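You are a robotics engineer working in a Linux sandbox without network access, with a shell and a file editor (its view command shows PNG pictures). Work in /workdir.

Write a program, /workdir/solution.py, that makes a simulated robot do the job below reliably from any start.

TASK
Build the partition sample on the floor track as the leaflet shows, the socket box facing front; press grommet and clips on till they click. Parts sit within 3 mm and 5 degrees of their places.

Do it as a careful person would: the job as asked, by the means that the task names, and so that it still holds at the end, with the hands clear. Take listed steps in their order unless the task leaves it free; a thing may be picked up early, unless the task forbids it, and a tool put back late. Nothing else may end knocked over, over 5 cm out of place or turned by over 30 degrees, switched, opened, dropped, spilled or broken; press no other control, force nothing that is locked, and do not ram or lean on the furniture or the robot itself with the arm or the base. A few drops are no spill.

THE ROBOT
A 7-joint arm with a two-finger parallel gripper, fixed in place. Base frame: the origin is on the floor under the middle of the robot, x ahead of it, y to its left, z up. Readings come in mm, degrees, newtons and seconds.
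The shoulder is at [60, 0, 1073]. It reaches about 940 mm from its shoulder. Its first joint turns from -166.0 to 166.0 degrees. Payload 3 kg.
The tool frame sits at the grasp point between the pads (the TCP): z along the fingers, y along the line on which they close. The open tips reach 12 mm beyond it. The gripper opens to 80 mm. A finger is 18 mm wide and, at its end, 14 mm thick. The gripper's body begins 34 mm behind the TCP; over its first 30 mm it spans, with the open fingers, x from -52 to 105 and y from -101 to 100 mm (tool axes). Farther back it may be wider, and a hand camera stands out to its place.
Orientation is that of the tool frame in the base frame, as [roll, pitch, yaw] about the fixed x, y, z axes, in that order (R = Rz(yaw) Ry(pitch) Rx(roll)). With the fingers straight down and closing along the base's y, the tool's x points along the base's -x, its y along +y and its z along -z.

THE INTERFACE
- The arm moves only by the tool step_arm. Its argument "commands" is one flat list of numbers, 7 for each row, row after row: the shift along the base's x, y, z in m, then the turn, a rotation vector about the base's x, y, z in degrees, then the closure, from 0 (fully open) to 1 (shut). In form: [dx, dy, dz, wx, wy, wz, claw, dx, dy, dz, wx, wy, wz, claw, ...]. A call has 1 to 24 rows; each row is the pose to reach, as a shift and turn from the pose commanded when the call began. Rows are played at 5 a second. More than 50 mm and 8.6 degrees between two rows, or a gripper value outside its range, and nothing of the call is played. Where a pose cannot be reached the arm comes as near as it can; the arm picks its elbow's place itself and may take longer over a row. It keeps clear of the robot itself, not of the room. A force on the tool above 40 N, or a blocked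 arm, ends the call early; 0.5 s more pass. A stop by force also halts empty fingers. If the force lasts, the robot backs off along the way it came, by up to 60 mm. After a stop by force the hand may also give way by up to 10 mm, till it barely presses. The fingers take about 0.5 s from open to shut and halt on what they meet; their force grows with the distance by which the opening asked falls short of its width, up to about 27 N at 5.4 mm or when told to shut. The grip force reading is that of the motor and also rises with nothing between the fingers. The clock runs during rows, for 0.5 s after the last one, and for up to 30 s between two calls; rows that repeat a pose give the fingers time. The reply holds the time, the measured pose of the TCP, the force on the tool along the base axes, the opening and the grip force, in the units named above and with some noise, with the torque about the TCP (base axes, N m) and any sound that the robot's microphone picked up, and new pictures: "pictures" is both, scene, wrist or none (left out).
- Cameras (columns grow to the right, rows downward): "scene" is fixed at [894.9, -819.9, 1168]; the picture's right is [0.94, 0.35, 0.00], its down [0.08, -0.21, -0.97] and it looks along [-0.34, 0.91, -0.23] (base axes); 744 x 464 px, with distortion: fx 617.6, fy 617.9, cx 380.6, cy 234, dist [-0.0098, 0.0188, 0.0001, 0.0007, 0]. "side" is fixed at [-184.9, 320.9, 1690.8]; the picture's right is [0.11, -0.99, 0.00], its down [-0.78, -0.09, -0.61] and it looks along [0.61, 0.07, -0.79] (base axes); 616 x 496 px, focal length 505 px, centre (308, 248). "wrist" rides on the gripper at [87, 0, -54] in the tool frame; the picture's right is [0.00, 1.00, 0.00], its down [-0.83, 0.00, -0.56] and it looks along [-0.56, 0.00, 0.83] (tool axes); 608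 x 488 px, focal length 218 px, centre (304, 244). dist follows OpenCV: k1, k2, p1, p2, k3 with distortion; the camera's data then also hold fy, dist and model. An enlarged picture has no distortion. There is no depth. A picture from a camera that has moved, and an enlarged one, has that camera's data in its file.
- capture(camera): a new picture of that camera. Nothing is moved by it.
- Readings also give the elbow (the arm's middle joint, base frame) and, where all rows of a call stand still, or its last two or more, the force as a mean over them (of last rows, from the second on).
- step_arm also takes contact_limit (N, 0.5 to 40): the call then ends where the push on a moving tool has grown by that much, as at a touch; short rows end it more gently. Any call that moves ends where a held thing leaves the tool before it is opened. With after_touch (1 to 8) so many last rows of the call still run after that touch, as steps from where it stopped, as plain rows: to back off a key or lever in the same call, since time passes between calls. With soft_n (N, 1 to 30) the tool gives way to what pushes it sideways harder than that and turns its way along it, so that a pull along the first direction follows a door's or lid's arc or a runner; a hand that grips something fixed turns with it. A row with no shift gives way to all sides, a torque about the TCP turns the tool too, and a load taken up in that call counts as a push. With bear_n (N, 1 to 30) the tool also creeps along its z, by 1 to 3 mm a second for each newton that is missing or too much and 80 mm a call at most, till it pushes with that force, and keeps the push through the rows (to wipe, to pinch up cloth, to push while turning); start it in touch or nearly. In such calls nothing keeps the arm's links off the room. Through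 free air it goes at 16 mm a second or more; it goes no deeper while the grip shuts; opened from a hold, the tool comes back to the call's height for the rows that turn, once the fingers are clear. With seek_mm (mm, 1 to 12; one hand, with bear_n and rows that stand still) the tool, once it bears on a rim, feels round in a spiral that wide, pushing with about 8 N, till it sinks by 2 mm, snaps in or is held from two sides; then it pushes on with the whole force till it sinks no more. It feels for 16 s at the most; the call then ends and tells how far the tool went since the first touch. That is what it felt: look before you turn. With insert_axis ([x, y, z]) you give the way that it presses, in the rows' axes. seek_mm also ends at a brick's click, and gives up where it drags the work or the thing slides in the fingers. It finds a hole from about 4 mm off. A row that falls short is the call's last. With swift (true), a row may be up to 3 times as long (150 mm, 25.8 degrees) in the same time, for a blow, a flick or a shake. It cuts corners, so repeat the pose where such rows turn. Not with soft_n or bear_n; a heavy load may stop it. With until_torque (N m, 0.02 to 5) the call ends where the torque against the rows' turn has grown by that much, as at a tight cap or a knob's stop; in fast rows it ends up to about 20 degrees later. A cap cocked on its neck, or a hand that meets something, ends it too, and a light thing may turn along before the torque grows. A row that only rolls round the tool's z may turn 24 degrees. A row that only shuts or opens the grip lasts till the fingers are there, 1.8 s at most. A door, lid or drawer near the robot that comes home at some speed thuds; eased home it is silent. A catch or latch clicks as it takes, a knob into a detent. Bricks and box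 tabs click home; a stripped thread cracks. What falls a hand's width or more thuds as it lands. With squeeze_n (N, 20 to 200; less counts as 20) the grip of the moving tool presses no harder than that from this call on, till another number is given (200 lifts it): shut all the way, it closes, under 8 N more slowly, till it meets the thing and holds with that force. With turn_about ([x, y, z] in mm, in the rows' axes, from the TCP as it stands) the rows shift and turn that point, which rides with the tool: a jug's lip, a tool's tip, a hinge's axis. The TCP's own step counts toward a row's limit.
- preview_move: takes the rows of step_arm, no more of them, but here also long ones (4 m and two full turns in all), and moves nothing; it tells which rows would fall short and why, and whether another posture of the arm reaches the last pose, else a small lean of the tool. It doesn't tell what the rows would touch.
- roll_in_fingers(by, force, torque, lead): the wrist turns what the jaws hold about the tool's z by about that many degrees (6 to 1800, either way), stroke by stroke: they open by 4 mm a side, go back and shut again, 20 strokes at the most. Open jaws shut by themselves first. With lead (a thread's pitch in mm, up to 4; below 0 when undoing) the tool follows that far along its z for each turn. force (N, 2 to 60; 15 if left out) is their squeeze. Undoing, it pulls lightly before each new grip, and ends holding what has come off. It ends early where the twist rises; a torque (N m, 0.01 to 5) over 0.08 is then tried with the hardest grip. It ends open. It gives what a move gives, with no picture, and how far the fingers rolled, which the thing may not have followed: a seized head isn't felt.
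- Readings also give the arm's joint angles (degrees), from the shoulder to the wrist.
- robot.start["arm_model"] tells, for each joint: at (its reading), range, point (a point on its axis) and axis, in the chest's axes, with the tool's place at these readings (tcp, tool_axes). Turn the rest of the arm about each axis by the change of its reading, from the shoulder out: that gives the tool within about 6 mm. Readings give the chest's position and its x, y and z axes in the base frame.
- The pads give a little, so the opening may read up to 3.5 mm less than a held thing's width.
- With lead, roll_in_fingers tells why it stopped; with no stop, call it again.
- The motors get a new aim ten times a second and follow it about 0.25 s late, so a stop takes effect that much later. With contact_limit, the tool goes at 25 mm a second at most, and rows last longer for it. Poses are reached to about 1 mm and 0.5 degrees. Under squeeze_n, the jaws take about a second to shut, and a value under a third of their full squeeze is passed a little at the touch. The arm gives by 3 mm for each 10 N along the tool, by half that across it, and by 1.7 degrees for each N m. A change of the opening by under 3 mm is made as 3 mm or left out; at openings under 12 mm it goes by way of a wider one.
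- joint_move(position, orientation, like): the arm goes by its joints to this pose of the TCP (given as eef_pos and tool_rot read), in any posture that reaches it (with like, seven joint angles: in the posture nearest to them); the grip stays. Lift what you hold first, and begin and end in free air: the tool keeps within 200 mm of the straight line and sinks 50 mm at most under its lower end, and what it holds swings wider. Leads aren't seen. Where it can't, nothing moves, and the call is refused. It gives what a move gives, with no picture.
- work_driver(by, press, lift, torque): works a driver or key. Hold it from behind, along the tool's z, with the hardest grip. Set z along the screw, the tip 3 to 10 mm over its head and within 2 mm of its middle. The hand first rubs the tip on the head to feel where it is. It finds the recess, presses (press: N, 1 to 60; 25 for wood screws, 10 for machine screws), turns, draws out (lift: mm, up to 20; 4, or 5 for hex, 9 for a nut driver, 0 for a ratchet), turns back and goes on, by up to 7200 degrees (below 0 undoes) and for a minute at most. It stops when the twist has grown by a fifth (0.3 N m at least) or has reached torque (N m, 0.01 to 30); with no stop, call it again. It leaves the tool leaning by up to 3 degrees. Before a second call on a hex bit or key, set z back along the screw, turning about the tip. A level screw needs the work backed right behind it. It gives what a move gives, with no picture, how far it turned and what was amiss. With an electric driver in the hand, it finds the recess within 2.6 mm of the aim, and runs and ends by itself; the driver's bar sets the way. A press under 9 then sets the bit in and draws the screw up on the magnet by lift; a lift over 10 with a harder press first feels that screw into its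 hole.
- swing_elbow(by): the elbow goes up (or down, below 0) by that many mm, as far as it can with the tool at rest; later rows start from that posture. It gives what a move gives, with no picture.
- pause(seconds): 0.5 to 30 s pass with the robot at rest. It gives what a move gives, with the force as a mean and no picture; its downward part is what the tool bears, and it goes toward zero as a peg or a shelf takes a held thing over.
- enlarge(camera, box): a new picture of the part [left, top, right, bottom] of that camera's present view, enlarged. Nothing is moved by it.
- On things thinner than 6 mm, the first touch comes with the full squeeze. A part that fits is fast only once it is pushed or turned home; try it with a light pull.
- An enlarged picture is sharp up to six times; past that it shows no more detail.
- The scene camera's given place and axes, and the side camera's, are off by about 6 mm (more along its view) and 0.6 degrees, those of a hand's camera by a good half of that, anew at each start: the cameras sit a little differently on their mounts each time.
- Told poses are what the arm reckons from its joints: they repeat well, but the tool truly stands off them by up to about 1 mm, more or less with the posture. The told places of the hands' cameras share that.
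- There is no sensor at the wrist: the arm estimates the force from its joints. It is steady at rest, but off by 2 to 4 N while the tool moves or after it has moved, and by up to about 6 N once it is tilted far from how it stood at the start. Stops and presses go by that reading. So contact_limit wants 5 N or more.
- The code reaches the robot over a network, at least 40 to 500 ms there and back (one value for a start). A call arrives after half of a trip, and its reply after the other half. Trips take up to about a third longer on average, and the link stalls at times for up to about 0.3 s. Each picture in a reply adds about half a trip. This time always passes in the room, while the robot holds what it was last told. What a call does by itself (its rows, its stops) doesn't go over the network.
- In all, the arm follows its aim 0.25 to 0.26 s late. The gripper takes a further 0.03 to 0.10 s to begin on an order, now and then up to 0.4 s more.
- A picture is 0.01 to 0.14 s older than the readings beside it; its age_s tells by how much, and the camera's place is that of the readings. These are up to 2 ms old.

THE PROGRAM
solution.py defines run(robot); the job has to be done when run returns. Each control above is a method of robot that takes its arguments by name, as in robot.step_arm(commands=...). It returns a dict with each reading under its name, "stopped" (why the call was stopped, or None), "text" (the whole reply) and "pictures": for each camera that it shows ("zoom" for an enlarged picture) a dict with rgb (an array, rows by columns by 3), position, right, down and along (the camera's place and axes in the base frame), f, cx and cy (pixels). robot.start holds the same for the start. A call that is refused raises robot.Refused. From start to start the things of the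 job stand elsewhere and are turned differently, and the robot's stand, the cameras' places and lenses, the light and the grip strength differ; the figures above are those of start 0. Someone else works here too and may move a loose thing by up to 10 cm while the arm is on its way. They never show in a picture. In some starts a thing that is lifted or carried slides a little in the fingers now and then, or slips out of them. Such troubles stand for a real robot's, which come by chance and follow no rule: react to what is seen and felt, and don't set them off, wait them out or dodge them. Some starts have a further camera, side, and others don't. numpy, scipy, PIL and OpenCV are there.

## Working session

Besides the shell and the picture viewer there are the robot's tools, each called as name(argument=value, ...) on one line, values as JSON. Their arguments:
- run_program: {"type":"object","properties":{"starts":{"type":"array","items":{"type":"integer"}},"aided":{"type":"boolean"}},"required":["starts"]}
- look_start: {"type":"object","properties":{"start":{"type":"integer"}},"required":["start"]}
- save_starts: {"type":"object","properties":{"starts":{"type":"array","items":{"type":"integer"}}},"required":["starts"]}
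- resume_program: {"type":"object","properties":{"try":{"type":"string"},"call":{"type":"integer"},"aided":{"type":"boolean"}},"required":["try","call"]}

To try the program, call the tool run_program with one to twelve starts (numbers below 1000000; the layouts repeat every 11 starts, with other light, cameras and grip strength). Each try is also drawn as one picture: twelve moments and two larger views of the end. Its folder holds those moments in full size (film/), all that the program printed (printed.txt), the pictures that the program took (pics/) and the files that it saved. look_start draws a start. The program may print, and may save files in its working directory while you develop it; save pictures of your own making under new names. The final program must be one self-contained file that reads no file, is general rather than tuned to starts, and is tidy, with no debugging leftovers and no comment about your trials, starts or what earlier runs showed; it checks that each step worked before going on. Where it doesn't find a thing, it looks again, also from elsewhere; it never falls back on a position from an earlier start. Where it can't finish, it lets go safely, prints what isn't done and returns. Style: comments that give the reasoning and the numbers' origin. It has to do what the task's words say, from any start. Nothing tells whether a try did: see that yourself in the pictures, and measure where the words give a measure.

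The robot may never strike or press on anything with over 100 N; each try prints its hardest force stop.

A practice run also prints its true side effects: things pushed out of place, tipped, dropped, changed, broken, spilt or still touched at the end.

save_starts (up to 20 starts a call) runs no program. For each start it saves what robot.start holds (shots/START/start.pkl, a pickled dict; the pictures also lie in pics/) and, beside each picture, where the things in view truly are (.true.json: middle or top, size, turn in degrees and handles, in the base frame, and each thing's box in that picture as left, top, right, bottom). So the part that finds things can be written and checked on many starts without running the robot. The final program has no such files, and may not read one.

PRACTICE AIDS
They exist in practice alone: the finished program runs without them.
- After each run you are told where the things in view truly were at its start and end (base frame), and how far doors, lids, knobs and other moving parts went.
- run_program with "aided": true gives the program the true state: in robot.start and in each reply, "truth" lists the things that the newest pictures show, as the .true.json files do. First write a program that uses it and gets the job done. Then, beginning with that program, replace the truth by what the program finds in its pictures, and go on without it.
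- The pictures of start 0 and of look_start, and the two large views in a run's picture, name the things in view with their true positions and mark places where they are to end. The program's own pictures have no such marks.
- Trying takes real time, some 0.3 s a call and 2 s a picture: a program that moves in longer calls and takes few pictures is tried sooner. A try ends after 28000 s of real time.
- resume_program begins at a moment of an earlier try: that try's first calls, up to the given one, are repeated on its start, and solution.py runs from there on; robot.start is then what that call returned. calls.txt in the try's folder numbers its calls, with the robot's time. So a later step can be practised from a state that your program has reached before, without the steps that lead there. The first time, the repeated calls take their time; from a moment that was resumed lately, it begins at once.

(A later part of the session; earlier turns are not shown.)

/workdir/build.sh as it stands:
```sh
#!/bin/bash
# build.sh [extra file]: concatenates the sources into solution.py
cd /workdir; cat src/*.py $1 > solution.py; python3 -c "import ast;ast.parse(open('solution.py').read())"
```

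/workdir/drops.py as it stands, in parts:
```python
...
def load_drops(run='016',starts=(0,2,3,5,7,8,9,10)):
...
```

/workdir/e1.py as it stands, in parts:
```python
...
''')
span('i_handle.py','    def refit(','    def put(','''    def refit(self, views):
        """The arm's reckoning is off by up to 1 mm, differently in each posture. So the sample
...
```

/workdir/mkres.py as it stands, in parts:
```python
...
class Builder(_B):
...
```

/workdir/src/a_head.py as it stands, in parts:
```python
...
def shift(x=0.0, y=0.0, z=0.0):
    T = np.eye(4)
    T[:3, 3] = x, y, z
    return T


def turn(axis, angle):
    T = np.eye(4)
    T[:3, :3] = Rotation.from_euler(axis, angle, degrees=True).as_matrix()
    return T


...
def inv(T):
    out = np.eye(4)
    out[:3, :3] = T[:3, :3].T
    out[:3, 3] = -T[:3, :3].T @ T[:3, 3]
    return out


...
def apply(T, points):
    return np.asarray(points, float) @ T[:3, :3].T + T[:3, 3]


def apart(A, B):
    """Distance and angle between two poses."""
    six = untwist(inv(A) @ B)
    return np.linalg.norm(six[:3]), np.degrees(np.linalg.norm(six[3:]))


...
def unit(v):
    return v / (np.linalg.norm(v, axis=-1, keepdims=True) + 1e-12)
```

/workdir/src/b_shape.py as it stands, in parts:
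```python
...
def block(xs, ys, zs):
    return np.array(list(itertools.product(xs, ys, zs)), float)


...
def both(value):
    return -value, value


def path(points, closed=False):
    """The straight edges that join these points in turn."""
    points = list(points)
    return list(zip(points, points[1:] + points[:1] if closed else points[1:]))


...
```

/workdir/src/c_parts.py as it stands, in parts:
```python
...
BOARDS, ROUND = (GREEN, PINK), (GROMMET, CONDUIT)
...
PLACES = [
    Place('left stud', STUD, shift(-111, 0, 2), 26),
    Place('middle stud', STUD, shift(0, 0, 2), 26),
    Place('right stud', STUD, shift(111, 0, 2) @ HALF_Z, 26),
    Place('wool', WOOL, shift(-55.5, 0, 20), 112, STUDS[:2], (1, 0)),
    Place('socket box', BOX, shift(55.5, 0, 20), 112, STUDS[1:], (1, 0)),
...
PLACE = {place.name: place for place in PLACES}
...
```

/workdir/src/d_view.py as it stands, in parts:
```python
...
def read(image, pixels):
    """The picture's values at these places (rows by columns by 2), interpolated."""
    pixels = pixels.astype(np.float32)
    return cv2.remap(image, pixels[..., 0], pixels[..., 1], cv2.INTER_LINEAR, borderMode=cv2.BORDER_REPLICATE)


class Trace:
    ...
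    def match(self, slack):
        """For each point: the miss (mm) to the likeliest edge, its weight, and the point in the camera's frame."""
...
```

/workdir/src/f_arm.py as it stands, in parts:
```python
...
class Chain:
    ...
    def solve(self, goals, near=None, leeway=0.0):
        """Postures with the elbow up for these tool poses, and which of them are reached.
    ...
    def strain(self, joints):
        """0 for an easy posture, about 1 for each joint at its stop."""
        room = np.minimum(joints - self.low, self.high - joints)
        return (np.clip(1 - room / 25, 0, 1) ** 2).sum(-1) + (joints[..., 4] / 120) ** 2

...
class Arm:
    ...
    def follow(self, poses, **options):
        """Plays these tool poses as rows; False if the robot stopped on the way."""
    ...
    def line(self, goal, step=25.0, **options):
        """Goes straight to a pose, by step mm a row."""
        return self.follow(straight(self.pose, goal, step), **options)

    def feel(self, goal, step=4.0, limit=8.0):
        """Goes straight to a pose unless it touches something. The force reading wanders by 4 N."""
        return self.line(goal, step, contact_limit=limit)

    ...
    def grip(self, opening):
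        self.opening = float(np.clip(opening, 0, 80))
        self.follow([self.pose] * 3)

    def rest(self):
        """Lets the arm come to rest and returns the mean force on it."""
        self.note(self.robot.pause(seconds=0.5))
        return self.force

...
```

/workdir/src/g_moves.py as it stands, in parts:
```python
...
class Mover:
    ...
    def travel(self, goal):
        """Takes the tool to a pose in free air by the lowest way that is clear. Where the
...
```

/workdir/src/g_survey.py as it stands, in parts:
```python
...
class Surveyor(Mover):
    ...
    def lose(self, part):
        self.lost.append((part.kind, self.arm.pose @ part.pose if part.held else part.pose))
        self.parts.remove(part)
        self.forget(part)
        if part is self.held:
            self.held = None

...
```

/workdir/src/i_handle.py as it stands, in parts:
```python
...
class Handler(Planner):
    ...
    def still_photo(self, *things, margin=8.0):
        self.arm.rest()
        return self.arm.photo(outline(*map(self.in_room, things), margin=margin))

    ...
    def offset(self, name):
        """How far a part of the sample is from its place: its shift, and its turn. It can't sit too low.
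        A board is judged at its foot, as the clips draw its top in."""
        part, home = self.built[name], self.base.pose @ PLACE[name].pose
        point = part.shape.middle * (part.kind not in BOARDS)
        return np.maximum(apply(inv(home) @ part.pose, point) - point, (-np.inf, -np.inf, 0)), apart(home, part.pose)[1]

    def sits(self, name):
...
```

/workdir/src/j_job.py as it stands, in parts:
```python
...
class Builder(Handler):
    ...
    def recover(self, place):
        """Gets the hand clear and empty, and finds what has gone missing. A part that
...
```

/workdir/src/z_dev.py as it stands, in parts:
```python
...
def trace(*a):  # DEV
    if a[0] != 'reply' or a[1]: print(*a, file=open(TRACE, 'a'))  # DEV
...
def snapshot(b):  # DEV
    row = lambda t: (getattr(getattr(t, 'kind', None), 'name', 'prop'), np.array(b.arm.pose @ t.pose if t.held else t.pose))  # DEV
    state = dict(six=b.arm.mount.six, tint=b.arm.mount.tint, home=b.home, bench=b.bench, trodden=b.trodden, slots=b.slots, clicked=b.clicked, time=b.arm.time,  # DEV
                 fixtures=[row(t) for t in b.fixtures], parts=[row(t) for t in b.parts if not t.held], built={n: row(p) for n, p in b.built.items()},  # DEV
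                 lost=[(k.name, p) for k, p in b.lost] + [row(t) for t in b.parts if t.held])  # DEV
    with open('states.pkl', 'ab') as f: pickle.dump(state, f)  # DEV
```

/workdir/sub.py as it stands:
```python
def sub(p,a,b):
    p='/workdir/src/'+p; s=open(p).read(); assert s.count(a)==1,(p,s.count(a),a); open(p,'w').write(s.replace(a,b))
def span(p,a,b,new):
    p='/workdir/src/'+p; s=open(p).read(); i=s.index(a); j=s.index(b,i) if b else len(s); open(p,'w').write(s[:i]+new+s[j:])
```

```bash
cd /workdir && cp solution.py good_027.py; ls runs/027_start79; cat log.sh; grep -n "pink\|MEASURED\|offset\|TROUBLE" runs/027_start79/trace.txt | grep -v "^[0-9]*:hunt" | cut -c1-220; echo; grep -n "pink\|MEASURED\|offset\|TROUBLE" runs/027_start81/trace.txt | grep -v "^[0-9]*:hunt"| cut -c1-220
```

```text
calls.txt
film
film.png
pics
printed.txt
solution.py
states.pkl
trace.txt
views.pkl
#!/bin/bash
cat runs/$1/trace.txt | grep -v "^travel\|^reply {'stopped': None" | sed 's/np.float64(\([0-9.]\{3,4\}\)[0-9]*)/\1/g; s/: the force on the tool changed by as much.*as far along as the tool got//; s/Agreement(share=\(0.[0-9][0-9]\)[0-9]*, count=\([0-9]*\), offered=\([0-9]*\))/A(\1 \2\/\3)/g; s/  */ /g' | cut -c1-${2:-170}
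41:inspect pink board 0.88 lead inf []
42:found pink board [ 832.82 -160.41  814.41] 45.007692131330444 [ 0. -0.  1.]
112:offset left stud [0.43 0.41 0.02] 0.4660500240115874
130:offset middle stud [ 0.44 -0.15  0.14] 0.16708178915905222
178:offset right stud [ 0.41 -0.43  0.  ] 0.4116962400581038
198:offset wool [1.46 0.55 0.21] 0.588081545009793
219:offset socket box [0.02 0.31 0.47] 0.46591337756064266
225:TROUBLE the head track is not where it was None
256:offset head track [-0.56  0.31  0.5 ] 0.18798465761631775
289:offset grommet [-1.46  0.95  0.34] 0.09769040698743982
308:offset conduit [-0.28  1.18  0.  ] 0.6366618132924136
331:MEASURED green board [ 0.29 -0.89  0.  ] 0.1402411288859961 Agreement(share=0.8965179644994259, count=601, offered=740) [98, 99, 100]
332:offset green board [ 0.29 -0.89  0.  ] 0.1402411288859961
333:===== pink board
334:plan pink board cost 3.1 12.5 9.5 [  0.   -0.  136.5]
336:confirm pink board [ 0.28  0.05  0.56 -0.09 -0.23 -0.02] Agreement(share=0.9661972991760537, count=125, offered=125) 0.48 101
337:slide pink board 70 71
338:confirm pink board [-0.19 -0.17  0.43 -0.04  0.16  0.01] Agreement(share=0.9792674940685909, count=114, offered=114) 0.54 102
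339:slide pink board 64 65
340:grip pink board 12.5 12.2 36.7 [0.5 0.9 0.5] off [ 0.21 -0.21  0.09 -0.28  0.14  0.1 ]
341:hold pink board [ 0.04 -0.54  0.26 -0.   -0.36 -0.14] 0.95 65 103 12.2  0 [0.92 0.92 0.92]
345:hold pink board [-0.02  0.04  2.85  0.   -0.14  0.15] 0.92 66 105 12.2  0 [0.86 0.86 0.85]
347:down pink board aim [0. 0.] height 12.5 None [ 1.5  3.3 -0.9] [-0.28  0.21  0.24] 12.2 1
348:hold pink board [-0.05  0.34  0.27  0.    0.26  0.  ] 0.96 64 106 12.2  2 [0.94 0.94 0.94]
351:   pink board [-0.3   0.21  0.22 -0.25 -0.25 -0.05] Agreement(share=0.9642178436766904, count=127, offered=127)
355:MEASURED pink board [0.73 3.28 0.  ] 1.1325758713043779 Agreement(share=0.9228133610959918, count=386, offered=618) [107, 108, 109]
356:offset pink board [0.73 3.28 0.  ] 1.1325758713043779
401:offset left clip [-0.79  0.6   0.  ] 0.12767395631701847
425:TROUBLE the clip met something as it was set down None
454:TROUBLE the clip is not where it was None
484:TROUBLE the clip slipped out of the fingers None
527:offset right clip [-1.01  0.22  0.  ] 0.09499918257939961

39:inspect pink board 0.79 lead inf []
40:found pink board [302.08 831.81 814.82] -44.937487306553194 [-0.  0.  1.]
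114:offset left stud [0.13 0.62 0.26] 0.12480329090635353
132:offset middle stud [0.26 0.35 0.12] 0.5862645294484334
150:offset right stud [-0.49 -0.37  0.  ] 0.824898232073051
170:offset wool [1.85 0.27 0.47] 0.42190719261149523
190:offset socket box [ 1.   -0.19  0.27] 0.44519146380537883
210:offset head track [0.09 0.51 0.71] 0.3108640071335398
241:offset grommet [-0.98 -0.38  0.  ] 0.16209207463462855
260:offset conduit [-1.3   0.48  0.  ] 1.3718570212580423
289:MEASURED green board [-0.82 -0.73  0.  ] 0.20694889885141404 Agreement(share=0.8554642939255713, count=614, offered=752) [82, 83, 84]
290:offset green board [-0.82 -0.73  0.  ] 0.20694889885141404
291:===== pink board
292:detour pink board cost 15.4 12.5 22.0 [ 71.42   0.   128.51]
294:confirm pink board [ 0.03 -0.01  0.65  0.01 -0.14 -0.04] Agreement(share=0.9160319253290427, count=112, offered=112) 0.43 85
295:slide pink board 61 61
296:confirm pink board [-0.73 -0.05  0.6   0.03 -0.19 -0.02] Agreement(share=0.9766984915228382, count=98, offered=98) 0.45 86
297:grip pink board 12.5 12.4 27.0 [0.2 0.4 2.4] off [ 0.41  0.02  0.41  0.09 -0.19  0.11]
298:hold pink board [ 0.09 -0.23  1.47 -0.   -1.4   0.01] 0.96 68 87 12.4 SLID 2 [0.85 0.85 0.85]
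300:hold pink board [ 0.04 -0.09 -0.04  0.   -0.47 -0.04] 0.93 68 88 12.4  0 [0.9 0.9 0.9]
303:confirm pink board [-0.1   0.03  0.59  0.01 -0.44 -0.  ] Agreement(share=0.9460509257617059, count=112, offered=112) 0.43 90
304:plan pink board cost 4.1 12.5 9.5 [  2.12  -0.   137.25]
306:confirm pink board [ 1.79  0.38  0.04 -0.06 -0.07  0.01] Agreement(share=0.9655926960991789, count=124, offered=124) 0.45 91
307:slide pink board 69 69
308:confirm pink board [ 1.51 -0.21 -0.45  0.03  0.51  0.01] Agreement(share=0.9599861351596928, count=120, offered=120) 0.47 92
309:slide pink board 66 67
310:grip pink board 12.5 12.3 27.0 [-1.4 -0.2  2. ] off [ 0.24  0.11 -0.18  0.19  0.37  0.02]
311:hold pink board [ 0.06 -0.24  0.4  -0.   -0.24 -0.02] 0.94 88 93 12.3  0 [0.92 0.92 0.92]
313:hold pink board [ 0.03  0.01  0.42 -0.    0.04 -0.02] 0.94 90 94 12.3  0 [0.93 0.93 0.93]
316:down pink board aim [0. 0.] height 16.6 stopped in row 11: the force on the tool changed by as much as was asked; the commanded pose now lies on the row's line, as far along as the tool got [-0.2 -0.3 -0.9] [-0.03 -0
317:hold pink board [-0.    0.2  -0.36  0.   -0.19  0.03] 0.94 88 95 12.3  0 [0.92 0.92 0.92]
319:hold pink board [ 0.24 -0.25  0.52 -0.    0.85  0.05] 0.93 92 96 12.3  0 [0.88 0.88 0.88]
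322:down pink board aim [0. 0.] height 17.2 stopped in row 11: the force on the tool changed by as much as was asked; the commanded pose now lies on the row's line, as far along as the tool got [ 1.3 -0.7 -1.2] [0.06 0.0
323:hold pink board [ 0.6   0.39 -0.09  0.   -0.02  0.02] 0.93 90 97 12.3  0 [0.91 0.9  0.9 ]
325:hold pink board [ 0.14 -0.17  0.18  0.    0.18 -0.05] 0.93 90 98 12.3  0 [0.92 0.92 0.9 ]
327:down pink board aim [0.9 0. ] height 12.2 None [ 1.7 -1.5  0.2] [-0.07 -0.21 -0.02] 12.3 1
328:hold pink board [ 0.36 -0.11 -0.64 -0.    0.16 -0.01] 0.92 91 99 12.3  0 [0.9  0.9  0.86]
331:   pink board [-0.38  0.39  0.18 -0.45 -0.48 -0.08] Agreement(share=0.9509546962552577, count=124, offered=124)
335:MEASURED pink board [0.19 4.32 0.  ] 1.5448996790502867 Agreement(share=0.8987004958440431, count=394, offered=629) [100, 101, 102]
336:offset pink board [0.19 4.32 0.  ] 1.5448996790502867
376:offset left clip [-1.19  0.45  0.  ] 0.2735080314851314
428:offset right clip [-1.45  0.04  0.  ] 0.10063686809296392
```

```bash
cd /workdir && for s in 80 83 84; do echo == $s; grep -B6 -A3 "TROUBLE" runs/027_start$s/trace.txt | cut -c1-230; done
```

```text
== 80
reply {'out of reach, approached as far as the arm can': 'row 1'}
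travel 0 28 0 room 25 [ 49.2  20.7 -25.6 118.1  12.3  43.6  56.6]
confirm conduit [-1.18 -0.15 -0.14 -0.15  0.49 -0.  ] Agreement(share=0.908757896018576, count=168, offered=214) 0.92 67
confirm conduit [-0.55 -0.45  0.01 -0.26  0.28  0.01] Agreement(share=0.8833879478160233, count=168, offered=214) 0.91 68
grip conduit 20 19.8 37.1 [3.6 0.8 2.2] off [ 0.02 -0.09 -0.33 -0.2  -0.06  0.03]
reply {'stopped': 'stopped in row 6: the held thing left the tool; the commanded pose is now the measured one', 'stopped in row 6': 'the held thing left the tool; the commanded pose is now the measured one'}
TROUBLE the conduit did not come away stopped in row 6: the held thing left the tool; the commanded pose is now the measured one
travel 0 12 0 room 25 [ 32.8  35.1 -12.5  67.6   6.1  98.   -3.3]
travel 0 12 0 room 25 [ 27.    3.3  -7.1 115.7   0.3  60.9 -64.7]
travel 0 20 0 room 25 [ 33.1   3.6  -4.2 115.5   0.4  60.9  64.2]
== 83
confirm box [-0.57  0.19  0.01  0.07  0.18  0.12] Agreement(share=0.8156106539844574, count=209, offered=209) 0.83 44
confirm box [ 0.32  0.24  0.4  -0.02 -0.04 -0.01] Agreement(share=0.8952252342796835, count=205, offered=205) 0.84 45
grip box 47.0 46.2 24.5 [0.9 1.4 0. ] off [-0.2   0.31  0.13 -0.09 -0.14 -0.33]
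hold box [ 0.1  -0.12 -0.3   0.02 -0.15  0.27] 0.91 176 46 46.2  0 [0.91 0.91 0.91]
reply {'stopped': 'stopped in row 4: the held thing left the tool; the commanded pose is now the measured one', 'stopped in row 4': 'the held thing left the tool; the commanded pose is now the measured one'}
travel 7 12 0 room 25 [  25.2   41.2    1.1   79.2    0.9   64.6 -163.1]
TROUBLE the arm was stopped on its way stopped in row 4: the held thing left the tool; the commanded pose is now the measured one
travel 0 26 0 room 25 [ 38.8  45.3 -23.2  52.4  14.9  94.9  -6.1]
travel 0 11 0 room 25 [ 36.8  26.9 -17.9  83.5   8.5  71.2 -68.3]
reply {'out of reach, approached as far as the arm can': 'row 1'}
--
confirm box [ 0.07 -0.12  1.21 -0.08 -0.01 -0.02] Agreement(share=0.8909891661070418, count=152, offered=152) 0.89 55
confirm box [ 0.08 -0.36 -0.05 -0.13 -0.1   0.29] Agreement(share=0.9174193988084872, count=200, offered=200) 0.94 56
grip box 74.0 74.1 32.8 [-0.5 -0.1  1.1] off [-0.63  0.03  0.14  0.23  0.12 -0.11]
hold box [ 0.27  0.13  0.24 -0.02 -0.31 -0.19] 0.94 129 57 74.1  1 [0.93 0.93 0.93]
reply {'stopped': 'stopped in row 5: the held thing left the tool; the commanded pose is now the measured one', 'stopped in row 5': 'the held thing left the tool; the commanded pose is now the measured one'}
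travel 10 46 10 room 25 [ 6.6 41.4 -1.5 89.5 56.5 75.8 49.2]
TROUBLE the arm was stopped on its way stopped in row 5: the held thing left the tool; the commanded pose is now the measured one
travel 0 17 0 room 25 [21.4 30.8 -1.9 73.6  1.1 85.5 -0.5]
travel 0 11 0 room 25 [ 11.6  17.4   5.1  96.6  -1.7  65.9 -62.9]
travel 0 20 0 room 25 [27.7 17.5 -4.2 96.3  1.3 66.1 63.1]
--
detour clip cost 14.7 4.2 9.5 [-17.38 -42.5   10.57]
travel 0 32 0 room 25 [  24.2    7.5    0.6  131.4    6.7   70.5 -170.9]
confirm clip [ 0.36  0.37  0.83 -0.41  0.02 -0.39] Agreement(share=0.9421850403410177, count=216, offered=216) 0.95 113
confirm clip [-0.47  0.25 -0.37  0.05  0.4   0.25] Agreement(share=0.9520903092229167, count=209, offered=209) 0.63 114
grip clip 4.2 3.1 41.1 [ 1.5  2.  -0.2] off [-0.02  0.29 -0.78  0.23 -0.26  0.14]
reply {'stopped': 'stopped in row 6: the held thing left the tool; the commanded pose is now the measured one', 'stopped in row 6': 'the held thing left the tool; the commanded pose is now the measured one'}
TROUBLE the clip did not come away stopped in row 6: the held thing left the tool; the commanded pose is now the measured one
travel 0 26 0 room 25 [ 30.9   1.6   2.4 115.3   0.1  83.1   0.1]
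travel 0 12 0 room 25 [ 35.2 -25.9  -8.  146.   -4.2  59.9 -63.3]
travel 0 20 0 room 25 [ 18.6 -27.2  19.9 145.8  10.1  60.5  58.2]
--
confirm clip [ 0.78 -0.92 -0.08  0.34  0.28  0.15] Agreement(share=0.9562788074081612, count=163, offered=163) 0.96 127
confirm clip [-0.44  0.42  0.48  0.32  0.72 -0.1 ] Agreement(share=0.9326769927703477, count=163, offered=163) 0.95 128
grip clip 22.0 21.4 24.6 [ 0.6  0.5 -0.7] off [ 0.27  0.26  0.08  0.26 -0.27 -0.19]
hold clip [-0.21 -0.45 -0.29 -0.02 -0.13  0.09] 0.93 129 129 21.4  0 [0.92 0.92 0.92]
reply {'stopped': 'stopped in row 11: the held thing left the tool; the commanded pose is now the measured one', 'heard': 'thud', 'stopped in row 11': 'the held thing left the tool; the commanded pose is now the measured one'}
travel 9 20 1 room 25 [ 51.    4.4  32.5 130.7  -2.6  45.5 -75.1]
TROUBLE the arm was stopped on its way stopped in row 11: the held thing left the tool; the commanded pose is now the measured one
reply {'out of reach, approached as far as the arm can': 'row 1'}
travel 0 14 0 room 25 [62.2 21.7 25.4 90.2 -7.6 90.2  5.2]
reply {'out of reach, approached as far as the arm can': 'row 1'}
== 84
confirm stud [-0.36  0.1  -0.39  0.43  0.22  0.14] Agreement(share=0.767695718764701, count=251, offered=251) 0.79 30
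confirm stud [ 0.28 -0.02 -0.16  0.04 -0.19 -0.15] Agreement(share=0.8300273162898006, count=234, offered=234) 0.87 31
grip stud 35 35.0 35.2 [ 2.2 -0.2 -0.9] off [-0.5   0.43 -0.96 -0.18  0.04  0.03]
hold stud [-0.03 -0.42  1.08  0.05 -0.08 -0.09] 0.71 200 32 35.0  2 [0.69 0.7  0.7 ]
reply {'stopped': 'stopped in row 3: the held thing left the tool; the commanded pose is now the measured one', 'stopped in row 3': 'the held thing left the tool; the commanded pose is now the measured one'}
travel 9 33 6 room 25 [ 18.3  46.8  14.6  67.8 -11.9  66.2  68.6]
TROUBLE the arm was stopped on its way stopped in row 3: the held thing left the tool; the commanded pose is now the measured one
reply {'out of reach, approached as far as the arm can': 'row 1'}
travel 0 11 0 room 25 [20.4 32.1  8.3 74.2 -4.7 74.   2.3]
travel 0 11 0 room 25 [ 13.   40.3  16.2  61.8 -10.5  79.5 -58.5]
--
confirm clip [-0.04 -1.05 -0.71 -0.11  0.61  0.04] Agreement(share=0.9133624586551855, count=218, offered=218) 0.92 130
confirm clip [-0.74  0.68  0.35  0.39 -0.08  0.14] Agreement(share=0.9088607894257476, count=215, offered=215) 0.67 131
grip clip 4.2 3.1 35.5 [ 1.1 -0.3  0.6] off [ 0.36  0.26 -0.55 -0.16  0.21 -0.08]
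hold clip [-0.83 -0.23  1.17 -0.02  3.03 -0.39] 0.93 167 132 3.1  0 [0.91 0.91 0.91]
reply {'stopped': 'stopped in row 10: the held thing left the tool; the commanded pose is now the measured one', 'heard': 'thud', 'stopped in row 10': 'the held thing left the tool; the commanded pose is now the measured one'}
travel 9 27 8 room 25 [ 37.5  37.7  22.1  83.9  -7.7 104.2  -0.3]
TROUBLE the arm was stopped on its way stopped in row 10: the held thing left the tool; the commanded pose is now the measured one
travel 0 6 0 room 25 [39.  22.2 24.8 89.3 -7.7 90.5  5.3]
reply {'out of reach, approached as far as the arm can': 'row 1'}
travel 0 11 0 room 25 [ 28.5  -7.6  25.2 127.6   3.5  59.3 -67.6]
```

```bash
cd /workdir && python3 - <<'E'
import glob,collections,re
C=collections.Counter(); G=collections.Counter(); runs=0; rs=0
for f in sorted(glob.glob('runs/0*/trace.txt')):
    r=f.split('/')[1]
    if int(r[:3]) not in (14,15,17,20,24,27): continue
    last=None; n=0; runs+=1
    for l in open(f):
        if l.startswith('grip '): last=re.match(r'grip ([a-z ]+) ',l).group(1); G[last]+=1
        if l.startswith('TROUBLE') and ('left the tool' in l or 'slipped' in l): C[last]+=1; n+=1
    rs+=n>0
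print(runs,rs); 
for k in G: print(k,G[k],C[k])
E
python3 - <<'E'
import sys; sys.path.insert(0,'/workdir')
import os; os.chdir('/workdir')
from sub import *
sub('i_handle.py','''        """How far a part of the sample is from its place: its shift, and its turn. It can't sit too low.
        A board is judged at its foot, as the clips draw its top in."""
        part, home = self.built[name], self.base.pose @ PLACE[name].pose
        point = part.shape.middle * (part.kind not in BOARDS)
        return np.maximum(apply(inv(home) @ part.pose, point) - point, (-np.inf, -np.inf, 0)), apart(home, part.pose)[1]
''','''        """How far a part of the sample is from its place: its shift, and its turn. It can't sit too low. A board's
        lean counts little, as the clips draw it in; a foot that has missed its slot is over 20 mm off."""
        part, home = self.built[name], self.base.pose @ PLACE[name].pose
        way = apply(inv(home) @ part.pose, part.shape.middle) - part.shape.middle
        return np.r_[way[0], way[1] / (4 if part.kind in BOARDS else 1), max(way[2], 0)], apart(home, part.pose)[1]
''')
E
./build.sh; sed -n 395,530p runs/027_start79/trace.txt | grep -v "^travel\|^reply {'out\|^hunt\|^base" | cut -c1-200
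```

```text
42 20
stud 133 4
wool 44 2
box 52 5
head track 46 3
grommet 44 3
conduit 43 1
green board 41 1
pink board 47 4
clip 217 18
press left clip over home 1.08 [-1.4  1.  18.1] None 1
press left clip over home 1.08 [-2.5  1.6 21.8] None 1
reply {'heard': 'snap'}
press left clip over home 0.08 [-4.6  3.9 22.8] None 2
   clip [-0.77  0.61 -0.51  0.06 -0.09 -0.07] Agreement(share=0.9323203331652006, count=159, offered=208)
offset left clip [-0.79  0.6   0.  ] 0.12767395631701847
===== right clip
detour clip cost 2.1 11.0 16.0 [-7.74  0.68 25.5 ]
confirm clip [ 0.38  0.38  0.05 -0.02 -0.3  -0.12] Agreement(share=0.8805685367109901, count=178, offered=178) 0.88 124
confirm clip [-0.17 -0.11  0.24  0.08  0.16 -0.03] Agreement(share=0.955838857541434, count=174, offered=174) 0.87 125
grip clip 11.0 10.5 36.6 [0.6 2.2 0. ] off [ 0.14  0.04 -0.77  0.12  0.14  0.23]
hold clip [ 0.08  0.03 -0.08 -0.02 -0.28 -0.02] 0.94 121 126 10.5  2 [0.94 0.94 0.94]
hold clip [-1.57  0.02  1.02 -0.    4.42  0.01] 0.95 126 127 10.5 SLID 2 [0.82 0.83 0.89]
set down [ 0.15  0.57  0.27  0.48 -0.2   0.01] None [ 1.1 -0.9  2. ]
lies [ 0.23  0.15  0.23  0.6  -0.   -0.  ]
confirm clip [ 0.06 -0.04  0.07  0.03 -0.36 -0.21] Agreement(share=0.9636915247213443, count=175, offered=175) 0.98 129
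detour clip cost 14.8 4.2 9.5 [-17.38  42.5   10.57]
confirm clip [ 0.12 -0.49  0.15  0.04  0.82  0.16] Agreement(share=0.9208740384969637, count=218, offered=218) 0.93 130
confirm clip [-0.07  0.45 -0.39  0.29 -0.07  0.11] Agreement(share=0.9464425833235637, count=215, offered=215) 0.73 131
grip clip 4.2 3.1 36.9 [ 0.5  2.9 -1.2] off [ 0.44  0.35 -0.14  0.22 -0.29 -0.03]
hold clip [-0.35 -0.9  -0.13 -0.02  0.36 -0.11] 0.94 192 132 3.1  2 [0.92 0.93 0.93]
hold clip [-0.84  1.43  0.23  0.01 -0.27 -0.34] 0.91 185 133 3.1  0 [0.9 0.9 0.9]
reply {'stopped': 'stopped in row 4: the held thing left the tool; the commanded pose is now the measured one', 'stopped in row 4': 'the held thing left the tool; the commanded pose is now the measure
TROUBLE the clip met something as it was set down None
fallen clip [(0.83, 6, -2, array([ 131., -486.,  756.]))]
examine clip 0.91 [ 400.93 -193.68   -3.08] up [-0.  0. -1.] low -0.5 [138, 139]
found clip [ 131.46 -485.85  755.36] 100.16326317654992 [-0.  0. -1.]
===== right clip
detour clip cost 11.0 4.2 16.0 [-1.86 42.5   1.68]
confirm clip [-0.28 -0.23  0.3  -0.04  0.29  0.03] Agreement(share=0.9125541266438343, count=205, offered=205) 0.92 140
confirm clip [ 0.78 -0.03 -0.27  0.16  0.06 -0.32] Agreement(share=0.9676961989680637, count=189, offered=189) 0.63 141
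grip clip 4.2 3.5 36.8 [1.4 0.4 0.8] off [ 0.53 -0.71  0.19 -0.4  -0.15  0.22]
hold clip [-1.72 -0.47  1.09  0.13 -0.03 -1.75] 0.95 173 142 3.5  0 [0.92 0.92 0.92]
hold clip [-1.19  0.9  -0.75  0.09  0.17 -0.19] 0.94 171 143 3.5  2 [0.92 0.92 0.92]
set down [ 0.53 -0.08  0.1  -0.19 -0.12 -0.15] None [ 0.1  1.  -1.8]
lies [ 0.18  5.53 -2.44  1.04  0.    0.  ]
confirm clip [ 0.33  0.02  0.02 -0.01  0.15  0.29] Agreement(share=0.8347297016171271, count=183, offered=183) 0.66 145
slide clip 86 101
detour clip cost 15.4 4.2 9.5 [-17.38  42.5   10.57]
confirm clip [-0.02 -0.16  1.03  0.4   0.69  0.21] Agreement(share=0.7274230413007761, count=218, offered=218) 0.59 146
slide clip 76 123
TROUBLE the clip is not where it was None
fallen clip [(0.83, 6, -1, array([659.,  29., 751.])), (0.83, 6, -1, array([659.,  29., 751.]))]
examine clip 0.94 [-336.73 -184.37   -7.56] up [-1.  0.  0.] low -0.5 [151, 152]
found clip [659.68  29.14 750.93] -122.84388211707896 [-1.  0.  0.]
===== right clip
detour clip cost 15.4 4.2 9.5 [-17.38  42.5   10.57]
confirm clip [-0.07  0.06  0.1   0.03  0.72  0.11] Agreement(share=0.957576344192725, count=218, offered=218) 0.96 153
confirm clip [-0.29 -0.07 -0.01  0.13 -0.41 -0.03] Agreement(share=0.9394996359024543, count=215, offered=215) 0.71 154
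grip clip 4.2 3.1 37.4 [ 2.1  1.2 -0.3] off [ 0.27 -0.31 -0.19  0.18 -0.49 -0.04]
hold clip [ 1.17 -0.24 -0.85 -0.04 -0.05  0.12] 0.91 192 155 3.1  0 [0.9 0.9 0.9]
hold clip [-0.04  0.17 -0.61 -0.05 -0.44  0.1 ] 0.92 192 156 3.1  2 [0.92 0.91 0.92]
set down [-0.98  0.39 -0.23  0.29  0.22 -0.31] None [-0.6  0.8  0.9]
lies [-1.28  0.58 -0.49  0.   -0.   -0.85]
confirm clip [ 1.   -0.07 -0.35 -0.02 -1.98 -0.07] Agreement(share=0.9290789305996561, count=169, offered=169) 0.96 158
plan right clip cost 4.4 22.0 12.0 [ -0.   -20.41  30.98]
confirm clip [ 0.65 -0.18 -0.03  0.29  0.04  0.02] Agreement(share=0.9515526352048215, count=137, offered=137) 0.95 159
confirm clip [-0.83 -0.08  0.42 -0.07  1.64  0.08] Agreement(share=0.9283359430362252, count=164, offered=164) 0.95 160
grip clip 22.0 21.0 36.5 [0.5 1.7 0. ] off [ 0.27  0.16 -1.01  0.02 -0.12 -0.03]
TROUBLE the clip slipped out of the fingers None
reply {'stopped': 'stopped in row 1: the held thing left the tool; the commanded pose is now the measured one', 'stopped in row 1': 'the held thing left the tool; the commanded pose is now the measure
fallen clip [(0.81, 6, -1, array([ 135., -503.,  756.]))]
examine clip 0.94 [ 410.95 -179.     -2.83] up [0. 0. 1.] low -0.3 [166, 167]
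found clip [ 134.75 -503.32  755.6 ] 38.576066845897785 [0. 0. 1.]
===== right clip
plan right clip cost 4.5 22.0 12.0 [ -0.   -20.41  30.98]
confirm clip [ 0.13 -0.02 -0.03 -0.17 -0.02 -0.02] Agreement(share=0.9591261120675114, count=136, offered=136) 0.96 168
confirm clip [-0.06  0.21  0.14  0.39 -0.05  0.04] Agreement(share=0.9356725496593421, count=163, offered=163) 0.92 169
grip clip 22.0 21.0 36.0 [-1.2  0.2 -0.8] off [ 0.82 -0.07 -0.48  0.07  0.18  0.19]
hold clip [ 1.06  0.35 -0.37 -0.    0.04 -0.41] 0.92 130 170 21.0  0 [0.91 0.91 0.91]
hold clip [-0.4   0.09  0.3   0.01  0.04  0.01] 0.93 129 172 21.0  0 [0.92 0.92 0.92]
down right clip aim [-0.55  0.23] height 3.8 None [ 1.6  0.7 -2.1] [0.05 0.14 0.22] 21.0 2
hold clip [ 0.22 -0.32 -0.01 -0.01 -0.05  0.06] 0.92 129 173 21.0  0 [0.92 0.92 0.92]
heights 3.621024531624954 3.790804681806387 3.9605537990026534
   clip [ 0.1   0.36 -2.32 -0.5   0.02  0.11] Agreement(share=0.9263915637042197, count=162, offered=162)
press right clip over home 2.84 [-0.9  1.2  0. ] None 2
press right clip over home 1.24 [0.3 1.4 2.6] None 2
press right clip over home 1.24 [0.1 1.6 5.1] None 2
press right clip over home 1.14 [0.8 1.9 8.4] None 2
press right clip over home 1.14 [ 0.1  3.1 12.3] None 2
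press right clip over home 1.04 [-0.8  4.1 16.3] None 2
reply {'heard': 'snap'}
press right clip over home 0.14 [-3.3  3.6 18.5] None 3
   clip [-1.02  0.24 -0.32  0.06  0.05 -0.05] Agreement(share=0.9196531251216035, count=163, offered=208)
offset right clip [-1.01  0.22  0.  ] 0.09499918257939961
cpu 263.388765816
```

```bash
cd /workdir && python3 - <<'E'
import glob,collections,re
for f in sorted(glob.glob('runs/0*/trace.txt')):
    r=f.split('/')[1]
    if int(r[:3]) not in (14,15,17,20,24,27): continue
    last=None; L=open(f).read().split('\n')
    for i,l in enumerate(L):
        if l.startswith('grip '): last=re.match(r'grip ([a-z ]+) ',l).group(1); g=i
        if l.startswith('TROUBLE') and ('left the tool' in l or 'slipped' in l) and 'board' in last:
            print('==',r)
            for m in L[g:i+40]:
                if re.match('grip|hold|TROUBLE|examine|found|fallen|down',m) or 'thud' in m: print('   ',m[:170])
                if m.startswith('found'): break
E
```

```text
== 014_start48
    grip pink board 12.5 12.2 34.0 [-1.2  0.3  0.3] off [ 0.05  0.11  0.19 -0.15  0.43 -0.09]
    hold pink board [ 0.25 -0.1   0.54  0.   -0.13  0.13] 0.96 91 90 12.2
    TROUBLE the arm was stopped on its way stopped in row 12: the held thing left the tool; the commanded pose is now the measured one
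    TROUBLE the pink board was not found None
    TROUBLE the pink board was not found None
== 017_start54
    grip green board 12.5 12.2 37.8 [0.4 0.6 1.2] off [ 0.37 -0.29 -0.09  0.18 -0.1  -0.3 ]
    hold green board [-0.03 -0.96 -0.21  0.87  0.16  0.19] 0.98 193 86 12.2
    hold green board [-0.12  0.22  0.38 -0.11  0.12 -0.05] 0.91 192 88 12.2
    down green board aim [0. 0.] height 20.9 stopped in row 8: the force on the tool changed by as much as was asked; the commanded pose now lies on the row's line, as far al
    hold green board [-0.09  0.13  1.18  0.04  0.81 -0.11] 0.88 93 89 12.2
    hold green board [ 0.13 -0.67 -1.9   0.29 -1.19  0.13] 0.76 196 90 12.2
    down green board aim [0. 0.] height 21.6 stopped in row 9: the force on the tool changed by as much as was asked; the commanded pose now lies on the row's line, as far al
    hold green board [-0.08  0.57  1.14 -0.15  0.4  -0.18] 0.95 194 91 12.2
    hold green board [-0.   -0.36 -0.35  0.04 -0.05  0.07] 0.79 193 92 12.2
    down green board aim [0.9 0. ] height 20.7 stopped in row 9: the force on the tool changed by as much as was asked; the commanded pose now lies on the row's line, as far 
    hold green board [-0.06  0.27  0.26  0.04  0.44 -0.02] 0.97 194 93 12.2
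    hold green board [ 0.04 -0.22 -0.55 -0.1  -0.68  0.12] 0.72 194 94 12.2
    down green board aim [-0.9  0. ] height 20.8 stopped in row 9: the force on the tool changed by as much as was asked; the commanded pose now lies on the row's line, as fa
    hold green board [ 0.07  0.   -1.09  0.09 -0.67  0.05] 0.94 173 95 12.2
    hold green board [ 0.01  0.42  1.5  -0.15  0.96 -0.19] 0.82 192 96 12.2
    down green board aim [0.  0.9] height 20.8 stopped in row 10: the force on the tool changed by as much as was asked; the commanded pose now lies on the row's line, as far
    hold green board [-0.06  0.02 -0.22 -0.    0.47  0.06] 0.90 69 97 12.2
    hold green board [ 0.    0.13 -0.09  0.09 -0.17  0.03] 0.79 193 98 12.2
    down green board aim [ 0.  -0.9] height 21.4 stopped in row 9: the force on the tool changed by as much as was asked; the commanded pose now lies on the row's line, as fa
    hold green board [-0.03 -0.21  0.93  0.1   0.4  -0.13] 0.90 190 99 12.2
    hold green board [ 0.13 -0.41 -1.37  0.07 -1.18  0.22] 0.74 194 100 12.2
    down green board aim [1.8 0. ] height 21.7 stopped in row 9: the force on the tool changed by as much as was asked; the commanded pose now lies on the row's line, as far 
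    hold green board [-0.06  0.52  0.67  0.02  0.32 -0.22] 0.96 194 101 12.2
    hold green board [-0.04 -0.6  -1.57  0.11 -1.02  0.25] 0.72 193 102 12.2
    down green board aim [-1.8  0. ] height 22.5 stopped in row 8: the force on the tool changed by as much as was asked; the commanded pose now lies on the row's line, as fa
    hold green board [-0.11  0.5   1.69 -0.23  0.58 -0.22] 0.95 194 103 12.2
    TROUBLE the green board does not go in None
    hold green board [-0.11  0.05 -0.02 -0.04  0.22 -0.09] 0.93 193 104 12.2
    TROUBLE the arm was stopped on its way stopped in row 8: the held thing left the tool; the commanded pose is now the measured one
    TROUBLE the green board was not found None
    TROUBLE the green board was not found None
== 020_start66
    grip pink board 12.5 12.3 33.8 [-0.6 -0.3  0.6] off [ 0.01 -0.38  0.12 -0.11  0.14  0.03]
    hold pink board [ 0.07  0.46  0.15  0.   -0.54 -0.01] 0.97 80 88 12.3  0 [0.95 0.94 0.94]
    TROUBLE the arm was stopped on its way stopped in row 20: the held thing left the tool; the commanded pose is now the measured one
    fallen pink board [(np.float64(0.56), -6, 0, array([463., 490., 807.])), (np.float64(0.36), -6, -1, array([462., 494., 815.])), (0.6, -2, 0, array([460., 486., 807.])), (
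    examine pink board 0.59 [-17.89  94.14  49.26] up [-0. -0.  1.] low 0.2 [93, 94]
    fallen pink board [(np.float64(0.57), -6, 0, array([463., 490., 807.])), (np.float64(0.57), -6, 0, array([463., 490., 807.])), (np.float64(0.57), -6, 0, array([463., 490.
    examine pink board 0.60 [-17.81  94.09  49.15] up [0. 0. 1.] low 0.1 [99, 100]
    found pink board [463.02 489.64 806.47] 135.23507118430294 [0. 0. 1.]
== 024_start76
    grip pink board 12.5 12.3 28.2 [ 0.3 -1.1  0.2] off [-0.05 -0.15 -0.1  -0.17 -0.01 -0.22]
    hold pink board [ 0.26 -0.31  0.27  0.   -0.02  0.21] 0.95 64 84 12.3  0 [0.93 0.93 0.85]
    TROUBLE the arm was stopped on its way stopped in row 20: the held thing left the tool; the commanded pose is now the measured one
    fallen pink board [(0.78, 6, 0, array([416., 611., 806.])), (0.78, 6, 0, array([416., 611., 806.])), (0.78, 6, 0, array([416., 611., 806.]))]
    examine pink board 0.87 [13.01 96.41 48.67] up [0. 0. 1.] low -0.4 [89, 90]
    found pink board [416.28 610.76 806.42] 134.41448531174737 [0. 0. 1.]
== 024_start77
    grip pink board 12.5 12.2 33.0 [ 0.4 -0.5 -1. ] off [ 0.42  0.5  -0.15 -0.1  -0.26  0.05]
    TROUBLE the pink board did not come away stopped in row 5: the held thing left the tool; the commanded pose is now the measured one
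    fallen pink board [(0.9, 0, 8, array([230., 691., 816.])), (0.9, 0, 8, array([230., 691., 816.])), (0.9, 0, 8, array([230., 691., 816.]))]
    examine pink board 0.89 [-325.09   71.65   56.98] up [-0.  0.  1.] low 7.9 [97, 98]
    found pink board [230.28 690.6  815.4 ] -45.02236487982157 [-0.  0.  1.]
```

```bash
cd /workdir && cat x_fric.py; cat x_drop.py | head -60; cat planview.py; cat st.py; python3 - <<'E'
import pickle,numpy as np
from drops import *
D=list(load_drops())
for k in (2,3,15,26,27,29):
    try: P=pickle.load(open(f'v/fallen{k}.pkl','rb'))
    except Exception as e: print(k,e); continue
    d=D[k]; 
    print(k,d['n'],d['name'],type(P))
    P=P if isinstance(P,np.ndarray) else P[0]
    Q=inv(d['home'])@P
    print(np.round(Q,2)); print(apply(Q,block(both(131),[0],(0,134))).round())
E
```

```text
def run(robot):
    b=Builder(robot); arm=b.arm; b.recover(PLACES[0]); board=b.parts[-1]
    H=b.home
    def force(): return (inv(H)[:3,:3]@arm.rest()).round(1)
    def truth(): return [(apply(inv(H),t['centre']).round(1),t['tilt'],t['yaw']) for t in robot.capture(camera='wrist')['truth'] if 'green' in t['name']]
    # frame at the middle of the pivot edge, y toward the free edge, z up
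    y=board.pose[:3,2]*np.sign(-board.pose[:3,2]@H[:3,1]); F=shift(*board.middle[:2],b.bench)@turn('z',heading(y)-90)@shift(y=-67)
    def tool(th,inward,lean,h=4):
        c=F@shift(y=-inward)@turn('x',th)@shift(0,134,h)
        R=turn('z',heading(F[:3,0]))@pointing_down(-90,lean)
        return shift(*c[:3,3])@R@shift(-9,0,-12)
    lean=5; t=tool(0,-6,lean); trace('axes',inv(F)[:3,:3]@t[:3,2],inv(F)[:3,:3]@t[:3,0],apply(inv(F)@t,[(9,0,12),(-9,0,12)]))
    arm.grip(80); b.travel(shift(z=40)@tool(0,-6,lean)); arm.feel(tool(0,-6,lean)); f0=force(); trace('ready',truth(),lowest(hand_at(arm.pose,80))-b.bench)
    arm.follow([tool(0,i,lean) for i in range(-3,31,3)]); trace('pushed',force()-f0,truth())
    arm.follow([tool(th,30+1.2*th,lean) for th in np.linspace(.5,12,24)]); trace('lifted',force()-f0,truth())
    b.still_photo(board)
    arm.line(shift(z=40)@shift(*y*10)@arm.pose,5); trace('end',truth())


# DEV harness: lets parts go in mid-carry to gather pictures of fallen parts.
_follow = Arm.follow
def follow(self, poses, **options):
    poses = list(poses)
    if getattr(self, 'drop', None) is not None and len(poses) > 3:
        n = int(self.drop * (len(poses) - 1)); self.drop = None
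        real, asked, count = self.robot, self.opening, [0]
        class Wrap:
            def step_arm(s, commands, **k):
                rows = np.array(commands).reshape(-1, 7)
                for row in rows:
                    if count[0] >= n: row[6] = max(0, 1 - (self.width + 10) / 80) if count[0] < n + 3 else row[6]
                    count[0] += 1
                return real.step_arm(commands=[float(v) for v in rows.ravel()], **k)
        self.robot = Wrap()
        try: ok = _follow(self, poses + poses[-1:] * 3, **options)
        finally: self.robot = real
        self.grip(asked); self.dropped_at = poses[n][:3, 3]
        return ok
    return _follow(self, poses, **options)
Arm.follow = follow


def gather_drops(robot):
    b = Builder(robot); views = b.survey(); b.feel_height(views); arm = b.arm
    rng = np.random.default_rng(int(abs(robot.start['eef_pos'][0] * 10 + robot.start['pictures']['wrist']['rgb'].sum())))
    k = rng.choice([0, 1, 2, 3, 5, 6, 6, 8, 8])
    for i, place in enumerate(PLACES):
        try:
            if i < k:
                b.work(place); continue
            if place.name == 'right clip' or i > k + 5: break
            b.fetch(place); part = b.held
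            goal = b.goals(place)[b.best_goal(b.goals(place), place.entry) or 0]
            arm.drop = rng.uniform(0.35, 1)
            b.travel(shift(z=place.entry + 30) @ goal @ inv(part.pose))
            arm.drop = None
            b.parts.remove(part); b.held = None; arm.grip(0); b.rise(230)
            spot = shift(*arm.dropped_at[:2], b.bench)
            vs = b.look(spot[:3, 3], apply(spot, drum(200, (0, 130))), [(0, 20, 400), (60, -5, 400), (-60, -5, 400), (120, 0, 400), (-120, 0, 400)])
            truth = robot.capture(camera='wrist').get('truth')
            pickle.dump((place.name, [v.number for v in vs], spot, b.bench, arm.mount.tint, b.home,
                         [(getattr(getattr(t, 'kind', None), 'name', 'rack' if t.shape is RACK else 'prop' if t.shape is PROP else 'blob'), t.pose) for t in b.things()]), open('drops.pkl', 'ab'))
            trace('DROPPED', place.name, apply(inv(b.home), arm.dropped_at), [v.number for v in vs])
            b.fixtures.append(Thing(Shape([block(both(40), both(40), (0, 60))]), spot))
        except Trouble as trouble:
            trace('TROUBLE', trouble); arm.drop = None
            if b.held: b.held = None; arm.grip(80)
            b.rise(230)
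run = gather_drops
import numpy as np,cv2
def planview(things,red,home,title,apply,inv,k=.5):
    H=inv(home); im=np.full((int(850*k),int(1000*k),3),255,np.uint8); px=lambda q:np.c_[(q[:,0]+550)*k,(350-q[:,1])*k].astype(np.int32)
    for t in list(things)+list(red):
        for s in t.shape.solids:
            cv2.polylines(im,[cv2.convexHull(px(apply(H@t.pose,s)))],True,(0,0,255) if t in red else (150,80,0),1)
    cv2.circle(im,tuple(int(x) for x in px(apply(H,[(60,0,1073)]))[0]),int(105*k),(0,0,0)); cv2.line(im,(0,int(595*k)),(2000,int(595*k)),(150,150,150)); cv2.putText(im,title,(3,14),0,.5,(0,0,0))
    return im
def sheet(ims,n=3):
    while len(ims)%n: ims.append(ims[0]*0+255)
    cv2.imwrite('/workdir/v/a.png',np.vstack([np.hstack(ims[k:k+n]) for k in range(0,len(ims),n)]))
"""the kinematic stand-in at a saved state"""
from sim import *
def states(run):
    f=open(f'/workdir/runs/{run}/states.pkl','rb'); out=[]
    while True:
        try: out.append(pickle.load(f))
        except EOFError: return out
KK={getattr(dev,n).name:getattr(dev,n) for n in 'BASE LEAFLET HOLDER STUD WOOL BOX HEAD GROMMET CONDUIT GREEN PINK CLIP RACK'.split()}
def state_world(run,i):
    S=states(run)[i]; n=int(run.split('start')[1])%11; m,B=sim_world(n)
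    mk=lambda k,p: Thing(PROP,p) if k=='prop' else Part(KK[k],p)
    m.fixtures=[mk(*r) for r in S['fixtures']]; m.parts=[mk(*r) for r in S['parts']]; m.base=m.fixtures[0]
    m.home,m.bench,m.trodden,m.slots,m.clicked=S['home'],S['bench'],S['trodden'],S['slots'],S['clicked']
    m.built={n:min(m.parts,key=lambda q:np.abs(q.pose-p).sum()) for n,(k,p) in S['built'].items()}
    return m,S
2 0 green board <class 'numpy.ndarray'>
[[   1.      0.      0.05  -85.87]
 [  -0.05   -0.01    1.   -281.56]
 [   0.     -1.     -0.01  -11.16]
 [   0.      0.      0.      1.  ]]
[[-217. -275.  -11.]
 [-210. -141.  -13.]
 [  45. -288.  -11.]
 [  52. -154.  -12.]]
3 0 pink board <class 'numpy.ndarray'>
[[ -0.99   0.05   0.16 -17.99]
 [ -0.16  -0.14  -0.98 205.64]
 [ -0.03  -0.99   0.15  -7.37]
 [  0.     0.     0.     1.  ]]
[[ 111.  227.   -4.]
 [ 132.   96.   16.]
 [-147.  184.  -11.]
 [-126.   53.    8.]]
15 5 green board <class 'numpy.ndarray'>
[[   0.99   -0.07   -0.07 -258.36]
 [  -0.09   -0.24   -0.97  -11.7 ]
 [   0.05    0.97   -0.25   28.23]
 [   0.      0.      0.      1.  ]]
[[-389.    0.   21.]
 [-399. -129.  -11.]
 [-128.  -24.   35.]
 [-138. -153.    2.]]
26 8 green board <class 'numpy.ndarray'>
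[[   1.     -0.04   -0.06 -261.81]
 [  -0.06   -0.09   -0.99   -0.66]
 [   0.04    1.     -0.09   24.9 ]
 [   0.      0.      0.      1.  ]]
[[-392.    7.   20.]
 [-400. -126.    8.]
 [-131.   -9.   30.]
 [-139. -142.   18.]]
27 8 pink board <class 'numpy.ndarray'>
[[  -1.     -0.01   -0.04 -293.51]
 [   0.04   -0.25   -0.97  209.84]
 [   0.     -0.97    0.25  -11.6 ]
 [   0.      0.      0.      1.  ]]
[[-163.  204.  -12.]
 [-168.   74.   22.]
 [-424.  216.  -11.]
 [-430.   86.   22.]]
29 [Errno 2] No such file or directory: 'v/fallen29.pkl'
```

```bash
cd /workdir && cat > x_fric.py <<'E'
def run(robot):
    b=Builder(robot); arm=b.arm; b.recover(PLACES[0]); board=b.parts[-1]
    H=b.home
    def force(): return (inv(H)[:3,:3]@arm.rest()).round(1)
    def truth(): return [(apply(inv(H),t['centre']).round(1),t['tilt'],t['yaw']) for t in robot.capture(camera='wrist')['truth'] if 'green' in t['name']]
    def tips(B,lean,flip,h=5):
        c=apply(B,(0,-6.25+h,134)); y=B[:3,0]; out=unit(np.cross(y,(0,0,1)))*np.sign(np.cross(y,(0,0,1))@(B[:3,2]-B[:3,1]))
        z=unit(np.cross(y,out)); z=z*-np.sign(z[2]); z=z*np.cos(np.radians(lean))-out*np.sin(np.radians(lean))
        y=y*flip; x=np.cross(y,z); T=shift(*c); T[:3,:3]=np.array([x,y,z]).T
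        return T@shift(9*np.sign(x@out),0,-12)
    def ways():
        return [board.pose@w for w in board.kind.lookalikes if (board.pose@w)[2,1]>0]
    def pick(B,lean):
        ts=[tips(B,lean,f) for f in (1,-1)]; j,ok=b.chain.solve(ts); c=b.chain.strain(j)+100*~ok; trace('pick',c); return (1,-1)[int(c.argmin())]
    B=max(ways(),key=lambda B:B[2,2]); f=pick(B,8); out=unit(B[:3,2]*(1,1,0))
    arm.grip(80); t=shift(*out*6)@tips(B,8,f); b.travel(shift(z=50)@t); arm.feel(t); f0=force(); trace('ready',truth())
    for k in range(3):
        arm.line(shift(*-out*(25*k+25))@t,4); trace('pushed',force()-f0,truth())
    arm.line(shift(z=60)@arm.pose,10)
    b.lose(board); b.recover(PLACES[0]); board=b.parts[-1]; snapshot(b)
    B=min(ways(),key=lambda B:B[:3,2]@H[:3,1]); f=pick(B,8); out=unit(B[:3,2]*(1,1,0))
    heel=B@shift(y=-6.25)
    def at(phi,slide,press=0): return shift(*-out*slide)@heel@turn('x',-phi)@shift(0,6.25,-press)
    trace('check',at(90,0)[2,:3])
    t=shift(*out*6)@tips(B,8,f); arm.grip(80); b.travel(shift(z=50)@t); arm.feel(t); f0=force(); trace('ready',truth())
    arm.follow([tips(at(0,s),8,f) for s in (-3,0,3)]+[tips(at(p,3+1.2*p),8,f) for p in np.linspace(1,14,14)]); trace('lifted',force()-f0,truth())
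    b.still_photo(board)
    arm.follow([tips(at(p,19.8+.4*(p-14)),8,f) for p in np.linspace(16,30,8)]); trace('lifted',force()-f0,truth())
    b.still_photo(board)
    for lo in (30,45,60,75):
        arm.follow([tips(at(p,26.2,.06*(p-30)),8-(p-30)*.2,f) for p in np.linspace(lo+2.5,lo+15,6)]); trace('lifted',lo+15,force()-f0,truth(),arm.stopped)
    b.still_photo(board)
    arm.line(shift(z=10)@arm.pose,2); arm.line(shift(z=40)@arm.pose,10); trace('end',truth())
E
python3 mkres.py 15 x_fric.py
```

```text
try 016_start5 call 373
```

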